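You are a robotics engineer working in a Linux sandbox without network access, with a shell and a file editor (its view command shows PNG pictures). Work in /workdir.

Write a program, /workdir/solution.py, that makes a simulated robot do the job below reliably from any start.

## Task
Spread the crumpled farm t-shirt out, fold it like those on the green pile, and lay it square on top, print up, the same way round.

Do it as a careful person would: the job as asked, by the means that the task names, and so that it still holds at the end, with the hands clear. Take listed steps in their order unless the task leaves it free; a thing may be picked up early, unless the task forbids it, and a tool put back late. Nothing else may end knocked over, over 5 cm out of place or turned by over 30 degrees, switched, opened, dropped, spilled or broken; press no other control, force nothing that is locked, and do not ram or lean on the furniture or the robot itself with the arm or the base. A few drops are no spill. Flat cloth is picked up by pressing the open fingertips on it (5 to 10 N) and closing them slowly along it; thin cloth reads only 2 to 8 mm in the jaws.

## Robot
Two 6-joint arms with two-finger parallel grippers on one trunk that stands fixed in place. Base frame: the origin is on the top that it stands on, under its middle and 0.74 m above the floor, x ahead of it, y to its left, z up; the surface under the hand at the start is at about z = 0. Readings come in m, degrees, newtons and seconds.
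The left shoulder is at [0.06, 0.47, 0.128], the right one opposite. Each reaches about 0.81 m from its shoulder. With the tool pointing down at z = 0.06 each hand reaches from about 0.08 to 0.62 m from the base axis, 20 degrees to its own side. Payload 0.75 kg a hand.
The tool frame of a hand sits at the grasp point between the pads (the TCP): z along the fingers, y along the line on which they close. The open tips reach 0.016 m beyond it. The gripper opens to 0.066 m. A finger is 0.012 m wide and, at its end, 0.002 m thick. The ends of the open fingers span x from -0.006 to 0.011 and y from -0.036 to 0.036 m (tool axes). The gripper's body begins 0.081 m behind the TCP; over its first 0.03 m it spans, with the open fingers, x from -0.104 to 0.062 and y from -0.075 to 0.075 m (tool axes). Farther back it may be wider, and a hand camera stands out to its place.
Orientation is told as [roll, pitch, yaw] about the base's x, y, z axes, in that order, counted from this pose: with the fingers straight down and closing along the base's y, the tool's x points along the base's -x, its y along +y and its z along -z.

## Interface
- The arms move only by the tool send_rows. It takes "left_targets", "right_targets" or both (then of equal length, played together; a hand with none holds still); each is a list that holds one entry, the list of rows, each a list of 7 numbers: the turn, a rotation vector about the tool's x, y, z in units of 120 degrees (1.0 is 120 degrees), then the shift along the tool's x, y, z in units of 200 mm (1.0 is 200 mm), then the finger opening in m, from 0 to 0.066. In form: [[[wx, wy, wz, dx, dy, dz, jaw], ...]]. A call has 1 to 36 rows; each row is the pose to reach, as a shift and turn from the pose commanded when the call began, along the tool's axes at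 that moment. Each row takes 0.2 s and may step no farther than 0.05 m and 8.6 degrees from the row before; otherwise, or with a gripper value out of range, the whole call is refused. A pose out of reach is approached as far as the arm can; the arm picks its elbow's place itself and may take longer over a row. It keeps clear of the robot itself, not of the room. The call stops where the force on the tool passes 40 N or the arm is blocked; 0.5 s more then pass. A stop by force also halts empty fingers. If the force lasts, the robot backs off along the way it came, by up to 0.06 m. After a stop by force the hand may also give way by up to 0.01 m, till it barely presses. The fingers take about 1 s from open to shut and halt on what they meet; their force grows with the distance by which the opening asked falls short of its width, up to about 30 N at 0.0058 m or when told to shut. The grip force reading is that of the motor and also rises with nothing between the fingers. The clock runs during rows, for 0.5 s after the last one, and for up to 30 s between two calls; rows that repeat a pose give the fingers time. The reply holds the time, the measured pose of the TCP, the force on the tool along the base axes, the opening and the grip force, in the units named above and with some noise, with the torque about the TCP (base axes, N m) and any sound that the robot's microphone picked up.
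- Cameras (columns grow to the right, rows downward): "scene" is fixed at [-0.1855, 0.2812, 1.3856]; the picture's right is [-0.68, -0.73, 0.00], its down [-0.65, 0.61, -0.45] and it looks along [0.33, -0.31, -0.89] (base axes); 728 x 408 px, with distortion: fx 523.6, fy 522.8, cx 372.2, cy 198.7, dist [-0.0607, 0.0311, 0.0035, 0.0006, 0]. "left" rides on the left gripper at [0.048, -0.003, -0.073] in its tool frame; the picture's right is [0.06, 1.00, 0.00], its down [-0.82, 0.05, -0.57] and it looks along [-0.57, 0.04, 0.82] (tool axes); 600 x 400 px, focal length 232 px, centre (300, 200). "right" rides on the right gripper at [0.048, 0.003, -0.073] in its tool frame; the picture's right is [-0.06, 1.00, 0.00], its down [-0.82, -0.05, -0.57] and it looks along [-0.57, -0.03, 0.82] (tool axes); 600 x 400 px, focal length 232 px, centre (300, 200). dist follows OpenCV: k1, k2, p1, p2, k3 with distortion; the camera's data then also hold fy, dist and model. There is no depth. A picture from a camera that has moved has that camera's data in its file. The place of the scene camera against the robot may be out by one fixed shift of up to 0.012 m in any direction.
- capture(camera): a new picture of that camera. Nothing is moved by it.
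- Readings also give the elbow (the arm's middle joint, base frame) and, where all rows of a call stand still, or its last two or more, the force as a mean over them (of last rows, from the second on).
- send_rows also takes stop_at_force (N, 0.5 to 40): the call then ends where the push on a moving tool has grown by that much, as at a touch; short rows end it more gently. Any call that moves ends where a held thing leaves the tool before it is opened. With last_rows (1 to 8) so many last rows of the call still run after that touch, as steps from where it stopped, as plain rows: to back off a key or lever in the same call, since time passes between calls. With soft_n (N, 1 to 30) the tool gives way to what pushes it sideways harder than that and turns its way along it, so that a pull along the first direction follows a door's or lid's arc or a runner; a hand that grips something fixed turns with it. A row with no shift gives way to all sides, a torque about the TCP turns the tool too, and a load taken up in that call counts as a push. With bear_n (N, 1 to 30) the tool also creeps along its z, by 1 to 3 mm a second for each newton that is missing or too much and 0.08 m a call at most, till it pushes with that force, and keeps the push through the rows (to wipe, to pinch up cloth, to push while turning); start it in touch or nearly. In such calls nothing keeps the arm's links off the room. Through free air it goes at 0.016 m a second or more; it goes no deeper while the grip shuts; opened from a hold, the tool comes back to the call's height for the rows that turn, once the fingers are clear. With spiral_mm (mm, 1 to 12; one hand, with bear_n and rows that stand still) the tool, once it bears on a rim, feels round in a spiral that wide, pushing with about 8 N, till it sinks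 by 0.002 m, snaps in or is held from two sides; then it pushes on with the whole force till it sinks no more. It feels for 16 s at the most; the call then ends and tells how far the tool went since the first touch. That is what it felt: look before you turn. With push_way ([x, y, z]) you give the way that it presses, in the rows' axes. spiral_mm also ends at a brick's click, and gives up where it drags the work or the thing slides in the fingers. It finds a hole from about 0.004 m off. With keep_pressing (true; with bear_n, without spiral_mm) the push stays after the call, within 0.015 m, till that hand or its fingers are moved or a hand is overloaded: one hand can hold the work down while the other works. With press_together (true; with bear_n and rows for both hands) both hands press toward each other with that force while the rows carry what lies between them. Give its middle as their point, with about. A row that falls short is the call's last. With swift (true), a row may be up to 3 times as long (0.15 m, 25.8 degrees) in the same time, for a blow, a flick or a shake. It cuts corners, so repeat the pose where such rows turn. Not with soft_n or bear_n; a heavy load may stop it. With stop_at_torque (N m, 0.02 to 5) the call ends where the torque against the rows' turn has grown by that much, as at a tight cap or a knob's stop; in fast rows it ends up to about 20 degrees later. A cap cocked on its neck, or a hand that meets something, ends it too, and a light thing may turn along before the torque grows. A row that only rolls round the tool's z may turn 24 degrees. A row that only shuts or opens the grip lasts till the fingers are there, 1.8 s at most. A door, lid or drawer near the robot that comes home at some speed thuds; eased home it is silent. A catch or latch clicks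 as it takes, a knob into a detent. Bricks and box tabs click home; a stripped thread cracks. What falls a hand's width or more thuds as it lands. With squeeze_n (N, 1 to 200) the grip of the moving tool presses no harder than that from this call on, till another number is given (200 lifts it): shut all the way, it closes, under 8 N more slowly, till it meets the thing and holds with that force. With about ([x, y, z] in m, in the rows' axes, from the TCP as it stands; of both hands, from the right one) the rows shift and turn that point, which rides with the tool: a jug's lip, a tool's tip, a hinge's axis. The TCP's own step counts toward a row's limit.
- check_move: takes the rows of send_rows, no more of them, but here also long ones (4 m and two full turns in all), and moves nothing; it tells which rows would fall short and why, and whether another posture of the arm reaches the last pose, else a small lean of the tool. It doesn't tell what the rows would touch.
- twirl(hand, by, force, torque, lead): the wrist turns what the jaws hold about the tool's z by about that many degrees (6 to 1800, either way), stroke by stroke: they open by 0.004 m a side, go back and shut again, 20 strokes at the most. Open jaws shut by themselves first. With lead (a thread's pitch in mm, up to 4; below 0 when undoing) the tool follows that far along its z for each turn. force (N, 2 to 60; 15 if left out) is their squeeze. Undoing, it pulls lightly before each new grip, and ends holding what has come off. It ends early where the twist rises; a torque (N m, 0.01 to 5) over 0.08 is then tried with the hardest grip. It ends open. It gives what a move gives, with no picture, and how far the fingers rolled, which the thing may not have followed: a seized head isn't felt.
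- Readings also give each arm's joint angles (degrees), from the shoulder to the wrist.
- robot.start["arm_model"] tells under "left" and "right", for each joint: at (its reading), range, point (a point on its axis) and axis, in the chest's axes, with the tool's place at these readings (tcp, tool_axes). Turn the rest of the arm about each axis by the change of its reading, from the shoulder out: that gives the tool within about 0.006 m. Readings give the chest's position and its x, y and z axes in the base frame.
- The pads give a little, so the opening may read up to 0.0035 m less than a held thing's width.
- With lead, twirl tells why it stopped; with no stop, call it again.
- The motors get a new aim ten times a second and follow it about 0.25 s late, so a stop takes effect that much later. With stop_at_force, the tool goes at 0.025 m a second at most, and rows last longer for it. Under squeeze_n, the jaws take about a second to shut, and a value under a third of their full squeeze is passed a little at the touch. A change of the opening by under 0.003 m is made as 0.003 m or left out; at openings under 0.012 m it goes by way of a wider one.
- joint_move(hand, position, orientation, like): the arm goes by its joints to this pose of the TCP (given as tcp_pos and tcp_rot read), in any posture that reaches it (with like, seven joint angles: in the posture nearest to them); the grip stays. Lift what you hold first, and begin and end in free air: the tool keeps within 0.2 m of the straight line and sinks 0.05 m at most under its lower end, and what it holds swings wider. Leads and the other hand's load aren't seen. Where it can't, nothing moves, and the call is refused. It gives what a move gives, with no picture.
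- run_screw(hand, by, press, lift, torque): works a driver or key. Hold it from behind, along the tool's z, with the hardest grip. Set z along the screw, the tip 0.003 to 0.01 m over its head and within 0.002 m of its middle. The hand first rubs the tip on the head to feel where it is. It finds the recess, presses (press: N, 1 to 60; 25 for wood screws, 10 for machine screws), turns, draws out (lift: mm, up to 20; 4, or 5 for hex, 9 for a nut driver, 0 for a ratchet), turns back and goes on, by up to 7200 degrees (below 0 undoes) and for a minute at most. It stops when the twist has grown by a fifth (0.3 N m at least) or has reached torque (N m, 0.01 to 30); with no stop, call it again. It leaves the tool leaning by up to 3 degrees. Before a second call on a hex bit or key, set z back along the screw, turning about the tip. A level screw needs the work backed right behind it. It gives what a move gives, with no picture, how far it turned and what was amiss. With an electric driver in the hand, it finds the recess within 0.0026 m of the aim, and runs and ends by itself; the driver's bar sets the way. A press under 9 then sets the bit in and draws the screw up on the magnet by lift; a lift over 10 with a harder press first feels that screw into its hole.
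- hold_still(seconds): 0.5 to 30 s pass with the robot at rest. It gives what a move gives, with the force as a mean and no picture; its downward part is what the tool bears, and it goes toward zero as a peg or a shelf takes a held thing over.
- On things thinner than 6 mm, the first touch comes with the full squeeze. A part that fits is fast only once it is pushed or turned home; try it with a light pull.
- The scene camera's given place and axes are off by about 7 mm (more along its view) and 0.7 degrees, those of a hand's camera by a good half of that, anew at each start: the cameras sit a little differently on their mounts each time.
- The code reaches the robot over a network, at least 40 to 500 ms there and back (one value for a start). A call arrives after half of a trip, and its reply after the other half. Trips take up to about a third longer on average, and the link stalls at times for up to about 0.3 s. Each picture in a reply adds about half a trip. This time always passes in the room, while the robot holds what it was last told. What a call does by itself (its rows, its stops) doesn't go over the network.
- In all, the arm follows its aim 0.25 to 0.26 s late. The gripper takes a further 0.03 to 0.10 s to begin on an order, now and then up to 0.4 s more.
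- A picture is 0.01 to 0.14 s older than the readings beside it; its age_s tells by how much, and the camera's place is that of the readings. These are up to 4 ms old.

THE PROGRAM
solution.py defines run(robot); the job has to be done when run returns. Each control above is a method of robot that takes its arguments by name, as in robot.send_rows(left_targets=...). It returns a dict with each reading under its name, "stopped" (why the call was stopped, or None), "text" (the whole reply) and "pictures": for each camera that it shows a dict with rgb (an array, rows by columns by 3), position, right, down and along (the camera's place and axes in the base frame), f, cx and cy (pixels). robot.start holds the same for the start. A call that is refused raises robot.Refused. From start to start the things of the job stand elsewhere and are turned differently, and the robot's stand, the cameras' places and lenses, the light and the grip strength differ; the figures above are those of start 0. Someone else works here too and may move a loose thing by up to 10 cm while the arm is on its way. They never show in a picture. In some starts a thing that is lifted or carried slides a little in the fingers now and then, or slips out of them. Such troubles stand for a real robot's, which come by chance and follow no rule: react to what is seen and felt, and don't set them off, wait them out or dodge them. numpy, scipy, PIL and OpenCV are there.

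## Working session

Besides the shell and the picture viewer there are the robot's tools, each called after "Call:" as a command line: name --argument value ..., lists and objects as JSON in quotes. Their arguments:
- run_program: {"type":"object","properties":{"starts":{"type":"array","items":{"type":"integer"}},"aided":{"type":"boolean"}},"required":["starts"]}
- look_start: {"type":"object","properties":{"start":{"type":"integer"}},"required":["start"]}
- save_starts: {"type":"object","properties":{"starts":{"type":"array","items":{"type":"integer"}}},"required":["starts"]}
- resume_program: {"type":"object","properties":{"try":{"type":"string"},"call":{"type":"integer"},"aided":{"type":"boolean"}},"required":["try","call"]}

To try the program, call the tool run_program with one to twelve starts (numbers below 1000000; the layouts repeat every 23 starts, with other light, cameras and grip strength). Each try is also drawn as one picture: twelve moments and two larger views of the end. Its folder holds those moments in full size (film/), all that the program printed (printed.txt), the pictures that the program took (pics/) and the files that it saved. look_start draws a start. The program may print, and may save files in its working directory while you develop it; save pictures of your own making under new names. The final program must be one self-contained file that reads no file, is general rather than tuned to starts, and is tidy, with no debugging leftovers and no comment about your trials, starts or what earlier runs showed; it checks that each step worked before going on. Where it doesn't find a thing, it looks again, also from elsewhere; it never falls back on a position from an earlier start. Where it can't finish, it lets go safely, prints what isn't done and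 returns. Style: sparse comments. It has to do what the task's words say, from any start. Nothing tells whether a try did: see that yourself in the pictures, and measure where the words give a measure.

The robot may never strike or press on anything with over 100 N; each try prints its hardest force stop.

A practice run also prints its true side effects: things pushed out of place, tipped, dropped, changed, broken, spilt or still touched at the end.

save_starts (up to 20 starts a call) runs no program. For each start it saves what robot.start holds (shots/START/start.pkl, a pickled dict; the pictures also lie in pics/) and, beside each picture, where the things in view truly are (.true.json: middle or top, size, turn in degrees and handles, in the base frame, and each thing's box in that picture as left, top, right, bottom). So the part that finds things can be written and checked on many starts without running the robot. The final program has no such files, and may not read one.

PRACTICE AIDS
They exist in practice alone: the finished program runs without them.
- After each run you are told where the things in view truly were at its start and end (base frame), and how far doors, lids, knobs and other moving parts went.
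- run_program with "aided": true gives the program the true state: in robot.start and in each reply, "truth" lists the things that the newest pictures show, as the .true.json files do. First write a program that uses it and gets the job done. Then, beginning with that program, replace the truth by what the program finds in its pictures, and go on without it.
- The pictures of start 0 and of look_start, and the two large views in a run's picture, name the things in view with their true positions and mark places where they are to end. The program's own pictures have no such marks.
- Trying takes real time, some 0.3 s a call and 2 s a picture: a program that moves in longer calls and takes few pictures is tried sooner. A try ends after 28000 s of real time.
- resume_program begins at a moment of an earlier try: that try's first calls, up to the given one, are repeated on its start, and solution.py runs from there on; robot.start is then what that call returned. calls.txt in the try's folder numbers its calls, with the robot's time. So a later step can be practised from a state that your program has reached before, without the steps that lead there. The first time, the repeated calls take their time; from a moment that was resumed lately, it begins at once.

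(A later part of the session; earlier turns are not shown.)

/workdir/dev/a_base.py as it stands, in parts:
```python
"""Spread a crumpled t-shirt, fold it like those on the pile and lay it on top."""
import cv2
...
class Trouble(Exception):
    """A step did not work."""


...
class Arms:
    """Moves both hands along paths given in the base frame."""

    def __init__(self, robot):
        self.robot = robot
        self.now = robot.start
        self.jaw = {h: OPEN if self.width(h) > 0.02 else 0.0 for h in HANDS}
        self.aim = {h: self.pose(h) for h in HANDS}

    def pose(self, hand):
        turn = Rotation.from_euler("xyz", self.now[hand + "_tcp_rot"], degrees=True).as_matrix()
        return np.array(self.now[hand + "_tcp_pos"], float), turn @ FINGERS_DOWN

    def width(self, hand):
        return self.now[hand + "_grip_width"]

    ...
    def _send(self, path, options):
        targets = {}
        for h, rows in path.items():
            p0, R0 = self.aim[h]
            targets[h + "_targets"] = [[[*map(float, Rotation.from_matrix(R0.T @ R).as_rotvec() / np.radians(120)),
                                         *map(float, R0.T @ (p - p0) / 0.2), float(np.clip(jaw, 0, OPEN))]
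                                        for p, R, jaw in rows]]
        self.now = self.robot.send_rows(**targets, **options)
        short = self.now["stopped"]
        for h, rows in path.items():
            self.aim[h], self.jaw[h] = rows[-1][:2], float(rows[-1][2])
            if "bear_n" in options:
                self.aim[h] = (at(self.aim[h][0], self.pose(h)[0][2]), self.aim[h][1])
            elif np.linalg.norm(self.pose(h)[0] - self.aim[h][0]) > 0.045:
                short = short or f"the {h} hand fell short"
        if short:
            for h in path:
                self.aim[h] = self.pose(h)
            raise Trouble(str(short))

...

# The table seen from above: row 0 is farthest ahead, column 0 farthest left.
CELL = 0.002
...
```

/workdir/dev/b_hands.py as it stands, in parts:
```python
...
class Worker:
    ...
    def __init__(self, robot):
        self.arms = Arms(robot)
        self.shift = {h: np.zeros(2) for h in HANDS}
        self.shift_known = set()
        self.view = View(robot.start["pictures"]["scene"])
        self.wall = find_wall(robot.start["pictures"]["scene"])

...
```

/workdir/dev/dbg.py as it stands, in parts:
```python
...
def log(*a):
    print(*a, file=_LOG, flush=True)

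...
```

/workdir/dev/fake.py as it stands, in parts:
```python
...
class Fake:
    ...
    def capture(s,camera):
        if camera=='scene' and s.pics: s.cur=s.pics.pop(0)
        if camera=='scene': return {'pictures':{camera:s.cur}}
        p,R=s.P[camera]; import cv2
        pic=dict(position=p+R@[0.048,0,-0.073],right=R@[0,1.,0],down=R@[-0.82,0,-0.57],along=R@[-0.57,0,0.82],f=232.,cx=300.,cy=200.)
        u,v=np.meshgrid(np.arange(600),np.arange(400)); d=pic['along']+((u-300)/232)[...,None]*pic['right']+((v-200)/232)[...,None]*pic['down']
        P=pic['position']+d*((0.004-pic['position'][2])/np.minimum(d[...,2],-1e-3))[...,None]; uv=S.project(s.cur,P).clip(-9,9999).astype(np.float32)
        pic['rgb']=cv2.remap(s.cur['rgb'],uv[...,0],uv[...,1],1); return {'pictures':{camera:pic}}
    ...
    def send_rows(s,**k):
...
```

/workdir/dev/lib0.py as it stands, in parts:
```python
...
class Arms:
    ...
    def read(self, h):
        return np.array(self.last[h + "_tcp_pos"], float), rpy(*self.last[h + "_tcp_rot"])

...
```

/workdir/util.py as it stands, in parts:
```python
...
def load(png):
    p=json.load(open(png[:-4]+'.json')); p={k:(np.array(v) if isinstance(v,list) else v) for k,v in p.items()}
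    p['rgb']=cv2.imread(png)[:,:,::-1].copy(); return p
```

View /tmp/a.jpg

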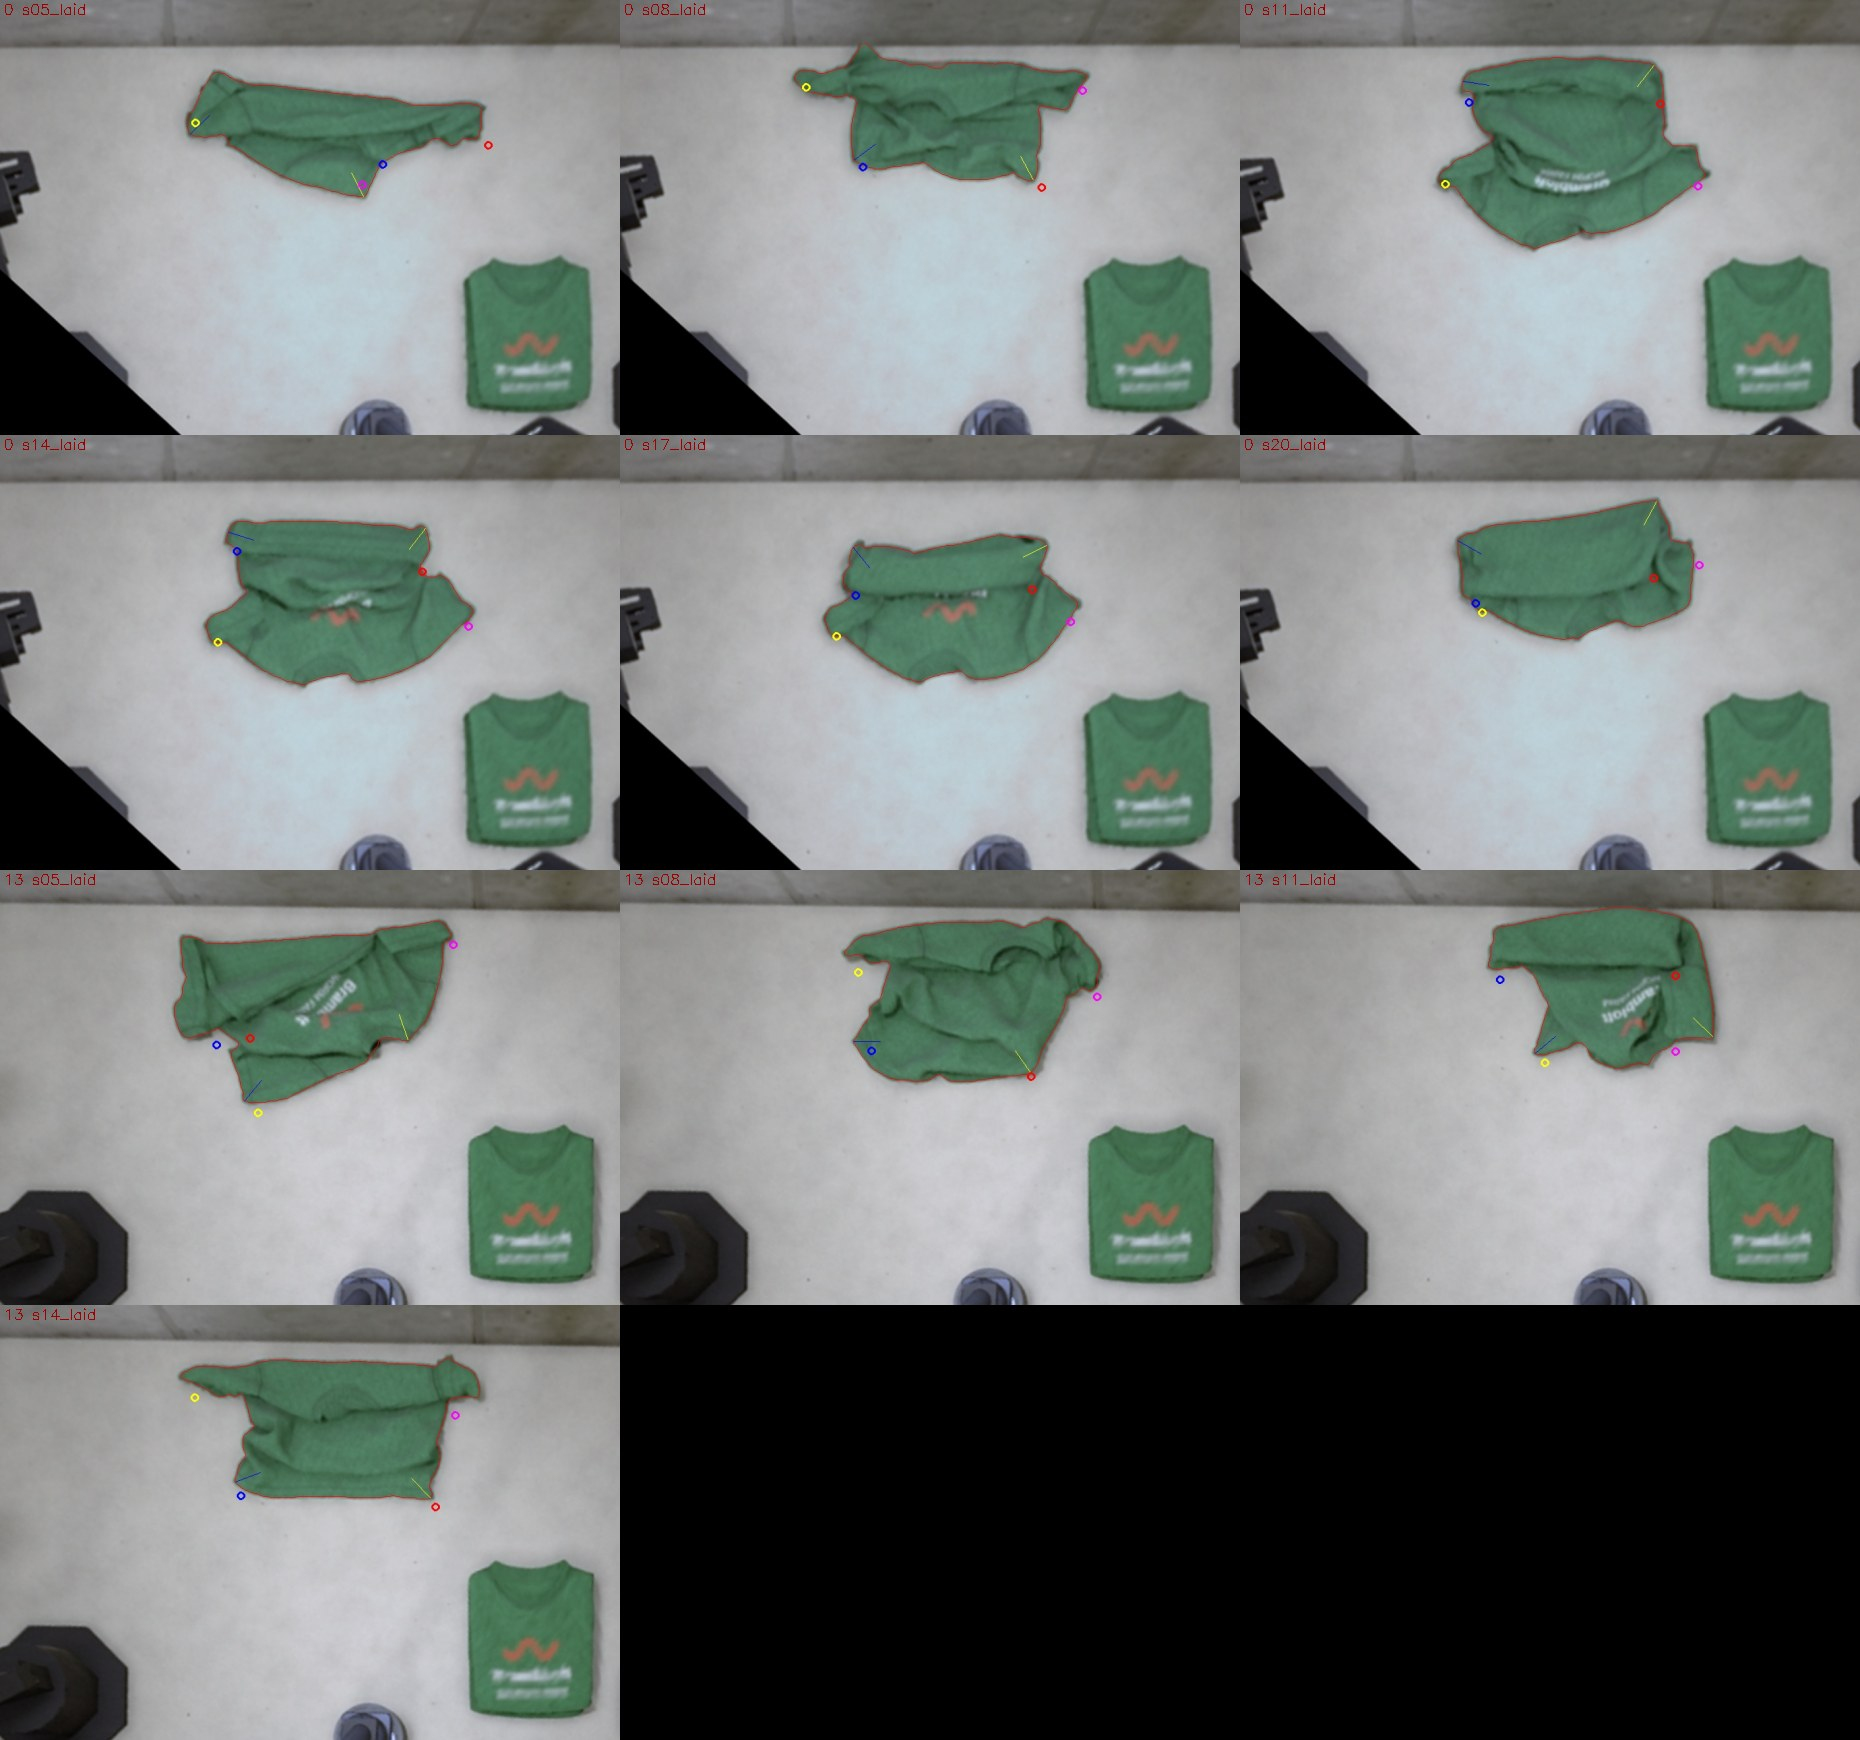

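```bash
cd /workdir; for s in 2 3 5; do echo == $s; grep -n -B3 -A1 "trouble" runs/007_start$s/log.txt | cut -c1-420 | head -24; done
```

```text
== 2
3-   sight left [0. 0.] [0.004 0.   ] 0.99 671.0
4-#3 send_rows t=5.7 wall=6 stop=None [] | l p=[0.206, 0.3204, 0.0224] r=[0.7, 2.0, -118.1] F=[-0.1, -0.9, 1.7] w=0.0446 g=0.1 
5-#4 send_rows t=7.6 wall=18 stop=stopped in row 5 (left hand): the force on the tool passed its limit at 40 N (the readings are from after the stop); the commanded pose is now the measured one ['bear_n', 'push_way'] | l p=[0.2023, 0.3226, 0.0158] r=[-0.2, 2.1, -117.7] F=[-0.3, 0.6, 1.0] w=0.0085 g=0.0 ['stops so far: 1, the hardest at 40 N', 'stopped in row 5 (left hand): the force on the tool passed its limit at 40
6:trouble stopped in row 5 (left hand): the force on the tool passed its limit at 40 N (the readings are from after the stop); the commanded pose is now the measured one
7-#5 send_rows t=9.2 wall=27 stop=None [] | l p=[0.201, 0.3247, 0.0614] r=[-0.9, 2.5, -117.5] F=[0.0, -0.3, -1.5] w=0.0397 g=0.1 | r p=[0.3949, -0.4693, 0.2487] r=[-0.1, 1.5, 0.5] F=[-2.0, -0.2, -2.1] w=0.04 g=0.1 ['stops so far: 1, the hardest at 40 N']
--
55-#41 send_rows t=79.1 wall=452 stop=None [] | l p=[0.2892, 0.2161, 0.4425] r=[0.0, -44.3, -48.3] F=[2.2, -3.6, 3.8] w=0.0061 g=3.3 | r p=[0.2915, -0.0922, 0.4369] r=[-0.6, -43.7, 59.2] F=[2.0, 6.6, 4.2] w=0.0019 g=32.2 ['stops so far: 1, the hardest at 40 N']
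56-   STRETCH d=0.318 gap-d=-0.0099 F=5.1 w=0.0061,0.0019
57-#42 send_rows t=80.9 wall=468 stop=stopped in row 1 (left hand): the held thing left the tool; the commanded pose is now the measured one [] | l p=[0.2904, 0.2317, 0.4441] r=[-0.3, -44.6, -46.0] F=[0.0, 0.4, 0.3] w=0.0 g=24.7 | r p=[0.2936, -0.1082, 0.4368] r=[-1.5, -43.4, 58.4] F=[-0.7, -2.3, -4.0] w=0.0019 g=31.4 ['stops so far: 1, the hardest at 40 N', 'stopped in row 1 (left hand): the held thing left the tool
58:trouble stopped in row 1 (left hand): the held thing left the tool; the commanded pose is now the measured one
59-#43 send_rows t=82.7 wall=487 stop=None [] | l p=[0.2741, 0.2475, 0.4829] r=[-0.4, -44.7, -46.1] F=[-2.2, 0.6, -4.2] w=0.04 g=0.1 | r p=[0.2805, -0.1259, 0.4799] r=[-1.6, -44.0, 58.6] F=[-2.5, -2.2, -5.6] w=0.04 g=0.1 ['stops so far: 1, the hardest at 40 N']
== 3
3-   sight left [0. 0.] [0.018 0.006] 0.98 822.0
4-#3 send_rows t=5.7 wall=16 stop=None [] | l p=[0.2138, 0.2964, 0.023] r=[0.6, 2.4, -117.6] F=[-0.4, -0.9, 1.6] w=0.0448 g=0.3 
5-#4 send_rows t=7.6 wall=33 stop=stopped in row 5 (left hand): the force on the tool passed its limit at 50 N (the readings are from after the stop); the commanded pose is now the measured one ['bear_n', 'push_way'] | l p=[0.203, 0.3031, 0.0161] r=[-1.5, 3.1, -118.0] F=[-0.8, 1.6, 6.6] w=0.0035 g=26.5 ['stops so far: 1, the hardest at 50 N', 'stopped in row 5 (left hand): the force on the tool passed its limit at 50
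6:trouble stopped in row 5 (left hand): the force on the tool passed its limit at 50 N (the readings are from after the stop); the commanded pose is now the measured one
7-#5 send_rows t=9.3 wall=45 stop=None [] | l p=[0.2009, 0.3036, 0.0601] r=[-1.9, 3.4, -117.8] F=[0.6, 0.4, -1.7] w=0.0403 g=0.0 | r p=[0.3008, -0.471, 0.3722] r=[0.1, 0.7, 0.1] F=[-2.9, 0.6, -3.4] w=0.0399 g=0.1 ['stops so far: 1, the hardest at 50 N']
== 5
29-#20 pic left t=None ([[0.281, -0.22, 0.437], [0.279, 0.042, 0.286], [0.294, 0.341, 0.435], [0.308, -0.01, 0.201]], [0.314, 0.221, 0.305], 0.16, 0.464)
30-#21 pic scene t=None ([[0.281, -0.221, 0.437], [0.28, 0.042, 0.286], [0.294, 0.341, 0.435], [0.309, -0.011, 0.201]], [0.314, 0.221, 0.305], 0.17, 0.464)
31-#22 send_rows t=41.3 wall=231 stop=stopped in row 3 (right hand): the arm was blocked (upper arm on something outside); the commanded pose is now the measured one [] | l p=[0.2633, 0.3411, 0.4386] r=[-0.3, -29.7, -32.3] F=[-0.7, -3.6, -1.6] w=0.0029 g=9.5 | r p=[0.2802, -0.2247, 0.4303] r=[0.2, -40.9, 47.7] F=[0.2, 0.1, -3.9] w=0.0023 g=24.6 ['the right upper arm leant on something, up to 43 N', 'hardest press of 
32:trouble stopped in row 3 (right hand): the arm was blocked (upper arm on something outside); the commanded pose is now the measured one
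33-#23 send_rows t=43.1 wall=246 stop=None [] | l p=[0.2527, 0.3527, 0.4825] r=[0.0, -29.7, -31.5] F=[-2.7, 0.2, -4.6] w=0.0398 g=0.0 | r p=[0.2674, -0.241, 0.472] r=[-0.4, -41.3, 48.2] F=[-1.6, -0.9, -5.6] w=0.0404 g=0.1 ['hardest press of base, trunk or arm so far: 42 N', 'stops so far: 1']
--
41-#29 send_rows t=52.0 wall=271 stop=None [] | l p=[0.2435, 0.1658, 0.0238] r=[1.0, 1.4, -73.5] F=[1.9, -1.3, 5.5] w=0.0456 g=0.1 | r p=[0.2842, -0.2785, 0.0311] r=[-1.7, 0.6, 81.3] F=[1.9, -2.6, 16.0] w=0.0452 g=0.1 ['hardest press of base, trunk or arm so far: 42 N', 'stops so far: 1']
42-#30 send_rows t=55.0 wall=293 stop=None ['bear_n', 'push_way'] | l p=[0.2423, 0.1647, 0.0232] r=[0.8, 1.2, -73.4] F=[0.4, -2.4, 9.0] w=0.0034 g=24.5 ['hardest press of base, trunk or arm so far: 42 N', 'stops so far: 1']
43-#31 send_rows t=57.3 wall=308 stop=None ['bear_n', 'push_way'] | r p=[0.2789, -0.276, 0.0308] r=[-1.0, 0.8, 82.2] F=[-0.7, 1.3, 4.1] w=0.0 g=20.2 ['hardest press of base, trunk or arm so far: 42 N', 'stops so far: 1']
44:trouble missed
45-#32 send_rows t=64.2 wall=346 stop=None [] | l p=[0.2385, 0.1723, 0.062] r=[0.4, 3.2, -73.2] F=[-1.4, 0.8, -1.8] w=0.0404 g=0.0 | r p=[0.2757, -0.2835, 0.0705] r=[-0.1, 2.5, 81.6] F=[0.0, 0.1, -2.7] w=0.04 g=0.1 ['hardest press of base, trunk or arm so far: 42 N', 'stops so far: 1']
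--
65-#46 pic left t=None ([[0.283, -0.207, 0.435], [0.302, 0.029, 0.275], [0.318, 0.324, 0.412], [0.326, 0.023, 0.247]], [0.341, 0.244, 0.353], 0.17, 0.467)
66-#47 pic scene t=None ([[0.283, -0.207, 0.435], [0.302, 0.029, 0.275], [0.318, 0.324, 0.412], [0.326, 0.024, 0.247]], [0.34, 0.244, 0.352], 0.18, 0.467)
67-#48 send_rows t=87.2 wall=470 stop=stopped in row 4 (right hand): the arm was blocked (upper arm on something outside); the commanded pose is now the measured one [] | l p=[0.2578, 0.3251, 0.4316] r=[0.2, -33.8, -37.0] F=[1.8, -4.0, 3.5] w=0.0044 g=24.2 | r p=[0.2599, -0.2044, 0.4351] r=[-0.4, -41.3, 53.6] F=[-0.2, 1.3, -1.5] w=0.0026 g=24.4 ['the right upper arm leant on something, up to 33 N', 'hardest press of 
68:trouble stopped in row 4 (right hand): the arm was blocked (upper arm on something outside); the commanded pose is now the measured one
69-#49 send_rows t=90.0 wall=494 stop=None [] | l p=[0.2443, 0.3409, 0.4742] r=[0.6, -33.6, -36.2] F=[-1.1, 1.6, -5.0] w=0.0404 g=0.0 | r p=[0.247, -0.221, 0.4782] r=[-0.6, -41.2, 53.7] F=[-1.5, -2.2, -4.7] w=0.0396 g=0.1 ['the right upper arm leant on something, up to 6 N', 'hardest press of base, trunk or arm so far: 42 N', 'stops so far: 2']
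--
77-#55 send_rows t=98.2 wall=510 stop=None [] | l p=[0.3056, 0.4407, 0.0254] r=[-0.8, 2.1, 76.4] F=[1.0, -0.8, 2.0] w=0.0434 g=0.1 | r p=[0.3118, -0.0531, 0.0274] r=[-0.6, 1.7, 94.8] F=[0.4, 0.1, 0.8] w=0.0456 g=0.1 ['hardest press of base, trunk or arm so far: 42 N', 'stops so far: 2']
78-#56 send_rows t=100.4 wall=525 stop=None ['bear_n', 'push_way'] | l p=[0.304, 0.4414, 0.0163] r=[-0.3, 2.1, 76.5] F=[-1.2, -0.7, 6.8] w=0.0 g=22.9 ['hardest press of base, trunk or arm so far: 42 N', 'stops so far: 2']
79-#57 send_rows t=102.8 wall=583 stop=None ['bear_n', 'push_way'] | r p=[0.3119, -0.0528, 0.014] r=[-0.5, 1.7, 94.8] F=[-0.2, -2.1, 13.3] w=0.0029 g=24.9 ['hardest press of base, trunk or arm so far: 42 N', 'stops so far: 2']
80:trouble missed
81-#58 send_rows t=105.3 wall=632 stop=None [] | l p=[0.2986, 0.4418, 0.0587] r=[0.6, 2.4, 76.4] F=[-0.1, -1.2, -3.2] w=0.04 g=0.0 | r p=[0.307, -0.0587, 0.0412] r=[0.5, 3.5, 94.8] F=[-0.1, 0.2, -3.0] w=0.0398 g=0.0 ['hardest press of base, trunk or arm so far: 42 N', 'stops so far: 2']
--
```

```bash
cd /workdir; grep -h "bear_n" runs/007_start{0,13,1}/log.txt | cut -c1-330 | head -24; python3 -c "
import pickle,json
s=pickle.load(open('shots/0/start.pkl','rb'))
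print(json.dumps(s['arm_model']['right'])[:1500])
print(json.dumps([t for t in json.load(open('shots/0/pics/000_scene.true.json'))['things'] if 'shirt' in t['name']]))"
```

```text
#4 send_rows t=7.8 wall=23 stop=None ['bear_n', 'push_way'] | l p=[0.2036, 0.2763, 0.0159] r=[-0.3, 2.7, -115.5] F=[-0.3, 0.7, -0.4] w=0.0034 g=29.7 
#11 send_rows t=30.4 wall=213 stop=None ['bear_n', 'push_way'] | r p=[0.3449, 0.1479, 0.0243] r=[-0.7, -46.9, 90.7] F=[-2.4, -5.2, 6.5] w=0.0065 g=6.4 
#29 send_rows t=61.1 wall=364 stop=None ['bear_n', 'push_way'] | l p=[0.4658, 0.2587, 0.0175] r=[0.6, -6.3, -45.3] F=[-1.6, 0.3, 7.4] w=0.0054 g=7.2 
#30 send_rows t=63.8 wall=381 stop=None ['bear_n', 'push_way'] | r p=[0.3632, 0.0169, 0.018] r=[0.3, -12.2, 25.8] F=[-2.0, -1.3, 9.4] w=0.0024 g=29.6 
#52 send_rows t=98.1 wall=663 stop=None ['bear_n', 'push_way'] | l p=[0.4254, 0.1944, 0.0177] r=[0.5, -5.9, -52.3] F=[-1.2, 0.0, 8.6] w=0.004 g=4.6 
#53 send_rows t=100.4 wall=678 stop=None ['bear_n', 'push_way'] | r p=[0.3959, -0.0589, 0.0186] r=[0.0, 1.9, 27.2] F=[-0.7, -0.7, 8.5] w=0.0029 g=30.3 
#69 send_rows t=130.3 wall=852 stop=None ['bear_n', 'push_way'] | l p=[0.532, 0.1988, 0.017] r=[-1.7, -47.8, 52.1] F=[0.8, -0.4, 7.5] w=0.0045 g=8.4 
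#70 send_rows t=136.8 wall=911 stop=None ['bear_n', 'push_way'] | r p=[0.5544, -0.0535, 0.0141] r=[0.6, -47.4, -8.1] F=[-4.5, -3.8, 7.1] w=0.0043 g=5.0 
#83 send_rows t=161.6 wall=1022 stop=None ['bear_n', 'push_way'] | l p=[0.5112, 0.1938, 0.0165] r=[-1.4, -33.5, 58.6] F=[-0.7, -0.3, 6.2] w=0.004 g=29.6 
#84 send_rows t=168.1 wall=1068 stop=None ['bear_n', 'push_way'] | r p=[0.5146, -0.0727, 0.0151] r=[1.0, -33.6, -24.0] F=[-3.0, -3.4, 7.4] w=0.0048 g=8.6 
#97 send_rows t=196.1 wall=1183 stop=None ['bear_n', 'push_way'] | l p=[0.4853, 0.2131, 0.0171] r=[-1.1, -19.1, 39.8] F=[-1.4, -0.5, 6.0] w=0.0061 g=3.4 
#98 send_rows t=202.6 wall=1216 stop=None ['bear_n', 'push_way'] | r p=[0.479, -0.0621, 0.0273] r=[-0.6, -40.7, 86.1] F=[1.6, 0.5, 7.2] w=0.0053 g=3.5 
#4 send_rows t=9.9 wall=35 stop=None ['bear_n', 'push_way'] | l p=[0.1027, 0.1982, 0.0163] r=[1.2, 2.6, -155.0] F=[1.4, -0.9, 6.8] w=0.0044 g=26.3 
#11 send_rows t=30.1 wall=191 stop=None ['bear_n', 'push_way'] | r p=[0.3249, 0.1819, 0.0167] r=[-1.1, -47.5, 61.8] F=[-1.2, -4.3, 7.9] w=0.003 g=26.2 
#29 send_rows t=61.9 wall=331 stop=None ['bear_n', 'push_way'] | l p=[0.3153, 0.1806, 0.0171] r=[0.4, 1.2, -40.6] F=[1.0, 0.6, 6.8] w=0.0052 g=3.8 
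#30 send_rows t=65.4 wall=351 stop=None ['bear_n', 'push_way'] | r p=[0.4135, -0.0421, 0.0198] r=[-0.6, 1.3, 19.4] F=[-1.0, -2.5, 6.6] w=0.0044 g=16.3 
#47 send_rows t=99.0 wall=517 stop=None ['bear_n', 'push_way'] | l p=[0.3855, 0.1934, 0.0175] r=[0.8, 1.4, -89.6] F=[0.6, 0.4, 8.3] w=0.0041 g=4.2 
#48 send_rows t=101.7 wall=534 stop=None ['bear_n', 'push_way'] | r p=[0.3565, -0.0391, 0.0209] r=[-0.3, 1.5, 35.4] F=[-1.2, -1.8, 5.7] w=0.0067 g=19.6 
#64 send_rows t=128.8 wall=760 stop=None ['bear_n', 'push_way'] | l p=[0.385, 0.1073, 0.0163] r=[0.5, 1.1, -48.5] F=[2.8, -0.5, 7.3] w=0.0033 g=25.6 
#65 send_rows t=135.3 wall=804 stop=None ['bear_n', 'push_way'] | r p=[0.3954, -0.1177, 0.0173] r=[0.4, 1.8, 46.8] F=[-3.9, 4.0, 7.5] w=0.0048 g=6.2 
#4 send_rows t=11.2 wall=45 stop=None ['bear_n', 'push_way'] | l p=[0.0966, 0.2966, 0.0158] r=[0.6, 1.4, -85.8] F=[-1.9, -1.1, 7.7] w=0.0041 g=12.8 
#11 send_rows t=29.1 wall=197 stop=None ['bear_n', 'push_way'] | r p=[0.2825, 0.1251, 0.0217] r=[-0.3, -19.3, 56.9] F=[-3.7, -3.8, 6.4] w=0.0037 g=33.0 
{"at": [-0.12, -19.04, 0.0, 91.05, 0.02, 109.04, 0.27], "range": [[-175.0, 175.0], [-104.0, 70.0], [0.0, 0.0], [2.0, 178.0], [-175.0, 175.0], [-105.0, 126.0], [-175.0, 175.0]], "point": [[0.06, -0.47, -0.048], [0.06, -0.47, 0.0], [0.06, -0.47, 0.0], [0.0184, -0.4699, 0.3031], [0.2087, -0.4703, 0.3648], [0.3038, -0.4705, 0.3957], [0.3019, -0.4705, 0.291]], "axis": [[0.0, 0.0, 1.0], [0.0021, 1.0, 0.0], [0.0, 0.0, 0.0], [0.0021, 1.0, 0.0], [0.9511, -0.002, 0.3088], [0.002, 1.0, 0.0004], [-0.0183, 0.0004, -0.9998]], "slides": [false, false, false, false, false, false, false], "tcp": [0.3002, -0.4704, 0.196], "tool_axes": [[-0.9998, 0.0074, 0.0175], [0.0074, 1.0, 0.0003], [-0.0175, 0.0004, -0.9998]]}
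[{"name": "green farm t-shirt", "centre": [0.224, 0.186, 0.036], "corners": [[0.264, 0.098, 0.006], [0.312, 0.197, 0.023], [0.211, 0.292, 0.009], [0.117, 0.211, 0.008]], "top_z": 0.117, "own_corners": [[0.203, 0.164, 0.002], [0.225, 0.214, 0.002], [0.215, 0.273, 0.001], [0.266, 0.142, 0.001]], "lies_open": 0.17, "neck": [0.216, 0.228, 0.056], "box": [259, 281, 324, 356]}, {"name": "folded green t-shirt", "centre": [0.153, -0.233, 0.031], "size": [0.189, 0.229, 0.021], "yaw": -89.0, "tilt": 0, "foot_top_z": [0.021, 0.042], "box": [376, 191, 466, 275]}, {"name": "folded green t-shirt", "centre": [0.151, -0.23, 0.01], "size": [0.189, 0.229, 0.021], "yaw": -91.0, "tilt": 0, "foot_top_z": [-0.002, 0.022], "box": [376, 233, 465, 280]}]
```

```bash
cd /workdir; for s in 0 2 13; do echo == $s; python3 - <<EOF
import re
out=[]
for l in open('runs/007_start$s/log.txt'):
    if 'send_rows' in l:
        n=l.split()[0]
        m=re.findall(r'\| (\w) p=.*?w=([\d.]+) g=([\d.-]+)',l)
        out.append(n+' '+' '.join(f"{h}{float(w)*1000:.1f}/{float(g):.0f}" for h,w,g in m if float(w)<0.02))
print('; '.join(o for o in out[:60] if len(o)>6))
EOF
done; cat runs/007_start0/calls.txt | sed -n 1,8p | cut -c1-200;  cat runs/007_start13/calls.txt | tail -3 | cut -c1-200
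```

```text
== 0
#4 l3.4/30; #5 l3.2/30; #6 l3.2/30; #11 r6.5/6; #12 l3.0/30 r6.0/5; #13 l3.0/30 r6.0/4; #14 l3.0/30 r6.0/5; #15 l3.0/30 r6.0/4; #16 l3.0/30 r6.0/5; #17 l3.0/30 r6.1/5; #18 l3.0/31 r6.1/5; #21 l3.0/30 r6.0/5; #29 l5.4/7; #30 r2.4/30; #31 l5.3/7 r2.2/30; #32 l5.3/6 r2.2/29; #33 l5.3/7 r2.2/30; #34 l5.3/7 r2.2/30; #35 l5.3/7 r2.2/30; #36 l5.3/7 r2.2/30; #37 l5.3/6 r2.2/30; #38 l5.3/7 r2.2/30; #39 l5.4/7 r2.2/30; #40 l5.4/7 r2.4/30; #41 l4.0/30 r2.4/30; #44 l3.9/30 r2.2/30; #52 l4.0/5; #53 r2.9/30; #54 l3.7/4 r2.9/30; #55 l3.7/3 r2.9/30; #56 l3.7/4 r2.9/31; #57 l3.9/3 r2.9/30; #58 l3.9/4 r2.9/30; #61 l3.7/4 r2.7/30; #69 l4.5/8; #70 r4.3/5; #71 l4.3/8 r3.9/4; #72 l4.0/7 r3.9/4; #75 l4.0/7 r3.7/3; #83 l4.0/30
== 2
#4 l8.5/0; #11 l3.4/32; #12 l3.0/32; #13 l3.0/32; #18 r1.3/32; #19 l2.9/32 r1.3/32; #20 l2.9/32 r1.3/32; #21 l2.9/32 r1.3/32; #22 l2.9/32 r1.3/31; #23 l2.9/32 r1.3/32; #24 l2.9/32 r1.3/32; #25 l3.0/31 r1.3/32; #28 l2.9/32 r0.3/31; #36 l6.7/6; #37 r2.2/32; #38 l5.9/4 r1.9/32; #39 l5.9/4 r1.9/32; #40 l6.1/3 r1.9/32; #41 l6.1/3 r1.9/32; #42 l0.0/25 r1.9/31
== 13
#4 l4.4/26; #5 l4.1/26; #6 l4.1/26; #11 r3.0/26; #12 l4.1/26 r3.0/26; #13 l4.1/25 r3.0/26; #14 l4.1/26 r3.0/26; #15 l4.1/26 r3.0/26; #16 l4.1/26 r3.0/26; #17 l4.1/26 r3.0/26; #18 l4.1/26 r3.0/26; #21 l4.1/26 r3.0/26; #29 l5.2/4; #30 r4.4/16; #31 l3.3/25 r4.1/16; #32 l3.3/26 r4.1/16; #33 l3.3/26 r4.1/16; #34 l3.3/26 r4.1/16; #35 l3.3/26 r3.7/26; #36 l3.3/27 r4.1/26; #39 l3.3/26 r3.7/27; #47 l4.1/4; #48 r6.7/20; #49 l1.9/26 r5.9/18; #50 l1.9/26 r5.9/18; #51 l1.9/26 r5.9/19; #52 l1.9/26 r6.3/18; #53 l1.9/26 r6.3/18; #56 l2.2/26 r5.9/17; #64 l3.3/26; #65 r4.8/6; #66 l3.3/26 r4.4/4; #67 l3.3/26 r4.4/5; #68 l3.3/26 r4.4/4; #69 l3.3/26 r4.4/5; #70 l3.3/26 r4.4/5; #71 l3.3/26 r4.4/5; #72 l3.3/26 r4.4/4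; #73 l3.3/26 r4.4/4; #74 l3.3/26 r4.4/5; #75 l3.3/26 r4.4/5; #78 l3.3/26 r4.4/4
1 4.3 s send_rows
2 4.4 s capture
3 5.6 s send_rows
4 7.8 s send_rows
5 13.1 s send_rows
6 18.2 s send_rows
7 18.3 s capture
8 22.6 s send_rows
79 154.1 s send_rows
80 156.9 s send_rows
81 157.0 s capture
```

```bash
cd /workdir; python3 - <<'EOF'
import json,glob,numpy as np
for d in sorted(glob.glob('runs/00[67]_start*')):
    st=d.split('start')[1]
    t0=json.load(open(f'shots/{st}/pics/000_scene.true.json'))['things']
    recs=json.load(open(d+'/recs.json'))
    h0=[t for t in t0 if t['name'].startswith('green farm')][0]['centre']
    p0=[t for t in t0 if t['name'].startswith('folded')][0]['centre']
    h1=[t for t in recs[0]['truth'] if t['name'].startswith('green farm')]
    ps=[[t for t in r['truth'] if t['name'].startswith('folded')] for r in recs]
    ps=[p[0]['centre'] for p in ps if len(p)==2]
    print(d[5:],recs[0]['n'],np.round(np.subtract(h1[0]['centre'],h0),3)[:2] if h1 else None,np.round(np.subtract(ps[-1],p0),3)[:2])
EOF
```

```text
006_start0 2 [0. 0.] [0. 0.]
006_start1 2 [0. 0.] [0. 0.]
006_start12 2 [0. 0.] [0. 0.]
006_start13 2 [0. 0.] [0. 0.]
006_start15 2 [0. 0.] [0. 0.]
006_start17 2 [0. 0.] [0. 0.]
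006_start2 2 [0. 0.] [0. 0.]
006_start3 2 [ 0.    -0.001] [0. 0.]
006_start4 2 [0. 0.] [0. 0.]
006_start5 2 [0. 0.] [0. 0.]
006_start6 2 [0. 0.] [0. 0.]
006_start8 2 [0. 0.] [0. 0.]
007_start0 2 [0. 0.] [0. 0.]
007_start1 2 [0. 0.] [0. 0.]
007_start12 2 [0. 0.] [0. 0.]
007_start13 2 [-0.001  0.   ] [0. 0.]
007_start15 2 [0. 0.] [0. 0.]
007_start17 2 [0. 0.] [0. 0.]
007_start2 2 [0. 0.] [0. 0.]
007_start3 2 [0. 0.] [0. 0.]
007_start4 2 [0. 0.] [0. 0.]
007_start5 2 [0. 0.] [-0.016 -0.013]
007_start6 2 [0. 0.] [0. 0.]
007_start8 2 [0. 0.] [0. 0.]
```

```bash
cd /workdir; grep -B2 "fell short" runs/007_start*/log.txt | cut -c1-380 | head -20
```

```text
runs/007_start0/log.txt-#20 pic scene t=None ([[0.286, -0.172, 0.424], [0.269, -0.008, 0.328], [0.298, 0.291, 0.437], [0.307, 0.033, 0.155]], [0.327, 0.231, 0.321], 0.16, 0.474)
runs/007_start0/log.txt-#21 send_rows t=44.0 wall=301 stop=None [] | l p=[0.466, 0.2902, 0.1016] r=[0.0, -44.6, -24.0] F=[-1.9, -1.3, 0.0] w=0.003 g=29.8 | r p=[0.4554, -0.1697, 0.1181] r=[-1.0, -52.6, 38.3] F=[0.8, 2.2, 1.3] w=0.006 g=4.7 
runs/007_start0/log.txt:trouble the left hand fell short
--
runs/007_start0/log.txt-#88 pic scene t=None ([[0.25, -0.061, 0.384], [0.294, 0.192, 0.431], [0.311, 0.22, 0.131], [0.331, -0.119, 0.163]], [0.279, 0.053, 0.073], 0.14, 0.45)
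runs/007_start0/log.txt-#89 send_rows t=178.7 wall=1127 stop=None [] | l p=[0.4545, 0.1955, 0.1235] r=[0.7, -52.3, -35.4] F=[-0.2, -2.3, 1.5] w=0.0036 g=30.3 | r p=[0.4701, -0.0764, 0.0921] r=[0.1, -54.9, 43.7] F=[0.9, 1.8, 1.8] w=0.004 g=7.2 
runs/007_start0/log.txt:trouble the left hand fell short
--
runs/007_start1/log.txt-   sight right [-0.01   0.006] [-0.006  0.   ] 0.99 423.0
runs/007_start1/log.txt-#28 send_rows t=47.8 wall=280 stop=None [] | l p=[0.1657, 0.4509, 0.0994] r=[-0.4, 29.7, -15.5] F=[-1.2, 0.9, 0.2] w=0.0459 g=0.0 | r p=[0.2171, -0.0008, 0.0864] r=[-0.5, 2.0, 71.1] F=[1.4, 3.2, 1.2] w=0.0455 g=0.0 ['stops so far: 1']
runs/007_start1/log.txt:trouble the left hand fell short
--
runs/007_start1/log.txt-   sight right [-0.016  0.006] [0.002 0.002] 0.99 417.0
runs/007_start1/log.txt-#35 send_rows t=57.0 wall=288 stop=None [] | l p=[0.1687, 0.4373, 0.1014] r=[0.3, 29.7, -24.1] F=[0.6, 0.8, 2.7] w=0.0459 g=0.1 | r p=[0.2166, -0.0006, 0.0544] r=[-0.1, 1.9, 74.1] F=[-1.0, -3.8, 0.1] w=0.0455 g=0.1 ['stops so far: 1']
runs/007_start1/log.txt:trouble the left hand fell short
--
runs/007_start1/log.txt-   sight right [-0.014  0.008] [0. 0.] 0.99 444.0
runs/007_start1/log.txt-#42 send_rows t=66.1 wall=296 stop=None [] | l p=[0.1644, 0.4409, 0.1008] r=[0.0, 30.0, -28.3] F=[0.5, 0.4, 0.3] w=0.0459 g=0.0 | r p=[0.2198, 0.0002, 0.0854] r=[0.0, 1.7, 70.4] F=[-0.1, 1.5, 1.6] w=0.0455 g=0.0 ['stops so far: 1']
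runs/007_start1/log.txt:trouble the left hand fell short
--
```

```bash
cd /workdir; mkdir -p dev/old; cp dev/a_base.py dev/b_hands.py dev/old/; 
python3 - <<'EOF'
s=open('dev/a_base.py').read()
i=s.index('# The table seen from above')
open('dev/b_view.py','w').write('\n\n'+s[i:])
EOF
cat > dev/a_arms.py <<'EOF'
"""Spread a crumpled t-shirt, fold it like those on the pile and lay it on top."""
import cv2
import numpy as np
from scipy import ndimage, optimize
from scipy.spatial import cKDTree
from scipy.spatial.transform import Rotation

HANDS = ("left", "right")
OTHER = {"left": "right", "right": "left"}
SHOULDER = {"left": np.array([0.06, 0.47, 0.128]), "right": np.array([0.06, -0.47, 0.128])}
UPPER_ARM, FOREARM, HAND_LENGTH = 0.3057, 0.3, 0.2
SIDE_WALL = -0.585
FINGERS_DOWN = np.diag([-1.0, 1.0, -1.0])
UP = np.array([0.0, 0.0, 1.0])
# The gripper as balls: x, y, z in the tool frame, radius.
GRIPPER = np.array([
    [0, 0.022, 0.005, 0.011], [0, -0.022, 0.005, 0.011], [0, 0.03, -0.045, 0.025], [0, -0.03, -0.045, 0.025],
    [0, 0.05, -0.1, 0.033], [0, -0.05, -0.1, 0.033], [-0.1, 0, -0.118, 0.04], [-0.05, 0, -0.125, 0.03],
    [0.048, 0, -0.088, 0.02], [0, 0, -0.15, 0.042], [0, 0, -0.2, 0.042]])
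RADII = np.r_[GRIPPER[:, 3], [0.035] * 5, 0.065]
YAW, LEAN, SIDE, JAW = 3, 4, 5, 6


class Trouble(Exception):
    """A step did not work."""


def length(v):
    return np.linalg.norm(v, axis=-1)


def unit(v):
    v = np.asarray(v, float)
    return v / np.maximum(length(v), 1e-9)[..., None]


def heading(v):
    return np.degrees(np.arctan2(v[..., 1], v[..., 0]))


def direction(degrees):
    return np.stack([np.cos(np.radians(degrees)), np.sin(np.radians(degrees))], -1)


def left_of(v):
    return np.stack([-v[..., 1], v[..., 0]], -1)


def wrap(degrees, period=360.0):
    return (degrees + period / 2) % period - period / 2


def outward(hand, place):
    return unit(np.asarray(place)[..., :2] - SHOULDER[hand][:2])


def pose(xy=(None, None), z=None, yaw=None, lean=None, side=None, jaw=None):
    """The fingers close across `yaw`; their tips lean away from the shoulder and to the left of that.

    What is left out stays as it is."""
    return np.array([xy[0], xy[1], z, yaw, lean, side, jaw], float)


def tilted(toward):
    t = np.radians(toward).reshape(-1, 2)
    return Rotation.from_rotvec(np.stack([t[:, 1], -t[:, 0], np.zeros(len(t))], -1))


def orientation(hand, poses):
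    out = outward(hand, poses)
    tilt = tilted(poses[..., LEAN, None] * out + poses[..., SIDE, None] * left_of(out))
    spin = Rotation.from_rotvec(np.radians(poses[..., YAW]).reshape(-1, 1) * UP)
    return ((tilt * spin).as_matrix() @ FINGERS_DOWN).reshape(*poses.shape[:-1], 3, 3)


def arm_shape(hand, poses):
    """Centres of the balls that cover gripper and forearm, and the room left in the joints (m, roughly)."""
    p, R = poses[..., :3], orientation(hand, poses)
    wrist = p - HAND_LENGTH * R[..., 2]
    d = wrist - SHOULDER[hand]
    span, radius, plane = length(d), length(d[..., :2]), unit(d[..., :2])
    rise = np.arctan2(d[..., 2], radius)
    rise += np.arccos(((span ** 2 + UPPER_ARM ** 2 - FOREARM ** 2) / (2 * span * UPPER_ARM)).clip(-1, 1))[()]
    elbow = SHOULDER[hand] + UPPER_ARM * np.concatenate([np.cos(rise)[..., None] * plane, np.sin(rise)[..., None]], -1)
    bend = np.degrees(np.arccos((unit(wrist - elbow) * R[..., 2]).sum(-1).clip(-1, 1)))
    askew = np.degrees(np.arcsin(abs((left_of(plane) * R[..., :2, 2]).sum(-1))))
    ahead = (d[..., :2] * outward(hand, p)).sum(-1)
    room = np.min([0.6 - span, span - 0.14, ahead - 0.07, (125 - bend) * 0.003,
                   np.where(askew > 0.5, (bend - 1.3 * askew - 8) * 0.003, 1)], axis=0)
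    gripper = p[..., None, :] + np.einsum("...ij,kj->...ki", R, GRIPPER[:, :3])
    forearm = wrist[..., None, :] + np.linspace(0, 1, 7)[1:, None] * (elbow - wrist)[..., None, :]
    return np.concatenate([gripper, forearm], -2), room


def clearance(hand, poses, wall, other=None):
    """Least gap to joint limits, walls, shelf, table, pole, the arms' feet and the other arm (its poses)."""
    c, room = arm_shape(hand, poses)
    shelf = np.maximum([wall - 0.105, -0.55, 0.29] - c, c - [wall, 0.2, 0.46]).clip(0)
    gaps = [wall - c[..., 0], c[..., 1] - SIDE_WALL, length(shelf), length(c[..., :2]) - 0.035,
            np.where(np.arange(len(RADII)) < 4, 1, c[..., 2])]
    for s in SHOULDER.values():
        gaps.append(np.hypot((length(c[..., :2] - s[:2]) - 0.085).clip(0), (c[..., 2] - 0.16).clip(0)))
    if other is not None:
        c2 = arm_shape(OTHER[hand], other)[0]
        gaps.append((length(c[..., None, :] - c2[..., None, :, :]) - RADII).min(-1))
    return np.minimum(room, (np.min(gaps, axis=0) - RADII).min(-1))


class Arms:
    """Moves both hands along paths given in the base frame."""

    def __init__(self, robot, wall):
        self.robot = robot
        self.now = robot.start
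        self.wall = {h: wall for h in HANDS}
        self.aim = {h: self.measured(h) for h in HANDS}

    def measured(self, hand):
        p = np.array(self.now[hand + "_tcp_pos"], float)
        turn = Rotation.from_euler("xyz", self.now[hand + "_tcp_rot"], degrees=True)
        tips, out = turn.apply(-UP), outward(hand, p)
        toward = np.degrees(np.arccos(np.clip(-tips[2], -1, 1))) * unit(tips[:2])
        yaw = heading((tilted(toward).inv() * turn).apply([1.0, 0, 0])[0])
        return pose(p, p[2], heading(out) + wrap(yaw - heading(out)), toward @ out, toward @ left_of(out),
                    self.width(hand) if self.width(hand) > 0.02 else 0.0)

    def width(self, hand):
        return self.now[hand + "_grip_width"]

    def holds(self, hand):
        return 0.0004 < self.width(hand) < 0.025

    def picture(self, camera):
        return self.robot.capture(camera=camera)["pictures"][camera]

    def go(self, *legs, step=0.045, exact=False, **options):
        """Each leg maps hands to poses, and may name its "step" or least "rows".

        Unless `exact`, the hands lean more or less than asked where they need the room."""
        hands = [h for h in HANDS if any(h in leg for leg in legs)]
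        path, ends = {h: self.aim[h][None] for h in HANDS}, [0]
        for leg in legs:
            goal = {h: np.where(np.isnan(leg.get(h, pose())), path[h][-1], leg.get(h, pose())) for h in HANDS}
            n = max(int(max(length((goal[h] - path[h][-1])[:3]) / 0.02,
                            abs(goal[h] - path[h][-1])[YAW:JAW].max() / 6)) + 1 for h in hands)
            path = {h: np.vstack([path[h], np.linspace(path[h][-1], goal[h], n + 1)[1:]]) for h in HANDS}
            ends.append(ends[-1] + n)
        if not exact:
            for h in hands:
                path[h] = self._with_room(h, path[h], path[OTHER[h]])
            for h in hands:
                room = clearance(h, path[h], self.wall[h], path[OTHER[h]])
                if room.min() < min(-0.006, room[0] - 0.004):
                    log("   tight", h, room.min().round(3), path[h][room.argmin()].round(3))  # DBG
                    raise Trouble(f"the {h} arm has no room")
        rows = [self._timed({h: path[h][a:b + 1] for h in hands}, leg.get("step", step), leg.get("rows", 1))
                for leg, a, b in zip(legs, ends, ends[1:])]
        rows = {h: np.vstack([r[h] for r in rows]) for h in hands}
        total = len(rows[hands[0]])
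        for part in np.array_split(np.arange(total), -(-total // 36)):
            self._send({h: rows[h][part] for h in hands}, options)

    def _with_room(self, hand, path, other):
        more = np.arange(-75, 76, 3.0)
        choices = np.repeat(path[:, None], len(more), axis=1)
        choices[..., LEAN] += more
        lack = (0.02 - clearance(hand, choices, self.wall[hand], other[:, None])).clip(0)
        cost = 0.002 * more ** 2 + 4e5 * lack ** 2
        best, came_from = np.where(more == 0, 0, np.inf), []
        for row in cost[1:]:
            total = best + 0.04 * (more[:, None] - more) ** 2
            came_from.append(total.argmin(1))
            best = total.min(1) + row
        picks = [best.argmin()]
        for links in came_from[::-1]:
            picks.append(links[picks[-1]])
        return choices[np.arange(len(path)), picks[::-1]]

    @staticmethod
    def _timed(path, step, least):
        def efforts(poses):
            each = []
            for h, p in poses.items():
                turns = Rotation.from_matrix(orientation(h, p))
                each += [length(np.diff(p[:, :3], axis=0)) / step, np.degrees((turns[:-1].inv() * turns[1:]).magnitude()) / 8]
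            return np.max(each, axis=0) + 1e-6
        total = np.r_[0, np.cumsum(efforts(path))]
        n = max(least, int(total[-1] * 0.97) + 1)
        while True:
            at = np.linspace(0, total[-1], n + 1)
            rows = {h: np.stack([np.interp(at, total, column) for column in p.T], -1) for h, p in path.items()}
            if efforts(rows).max() < 1.06:
                return {h: r[1:] for h, r in rows.items()}
            n += 1

    def _send(self, rows, options):
        targets = {}
        for h, poses in rows.items():
            R0 = orientation(h, self.aim[h])
            turns = Rotation.from_matrix(R0.T @ orientation(h, poses)).as_rotvec() / np.radians(120)
            shifts = (poses[:, :3] - self.aim[h][:3]) @ R0 / 0.2
            targets[h + "_targets"] = [np.hstack([turns, shifts, poses[:, JAW:].clip(0, 0.066)]).tolist()]
        self.now = self.robot.send_rows(**targets, **options)
        trouble = self.now["stopped"]
        for h, poses in rows.items():
            self.aim[h] = poses[-1].copy()
            if "bear_n" in options:
                self.aim[h][2] = self.measured(h)[2]
            elif length((self.measured(h) - self.aim[h])[:3]) > 0.04:
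                trouble = trouble or f"the {h} hand fell short"
        if trouble:
            for h in rows:
                self.aim[h][:JAW] = self.measured(h)[:JAW]
            raise Trouble(str(trouble))
EOF
grep -h "fell short\|row.* falls\|short" runs/007_start0/log.txt | head -3; sed -n 1,60p dev/b_view.py | head -5
```

```text
trouble the left hand fell short
trouble the left hand fell short


# The table seen from above: row 0 is farthest ahead, column 0 farthest left.
CELL = 0.002
FAR, LEFT = 0.7, 0.68
```

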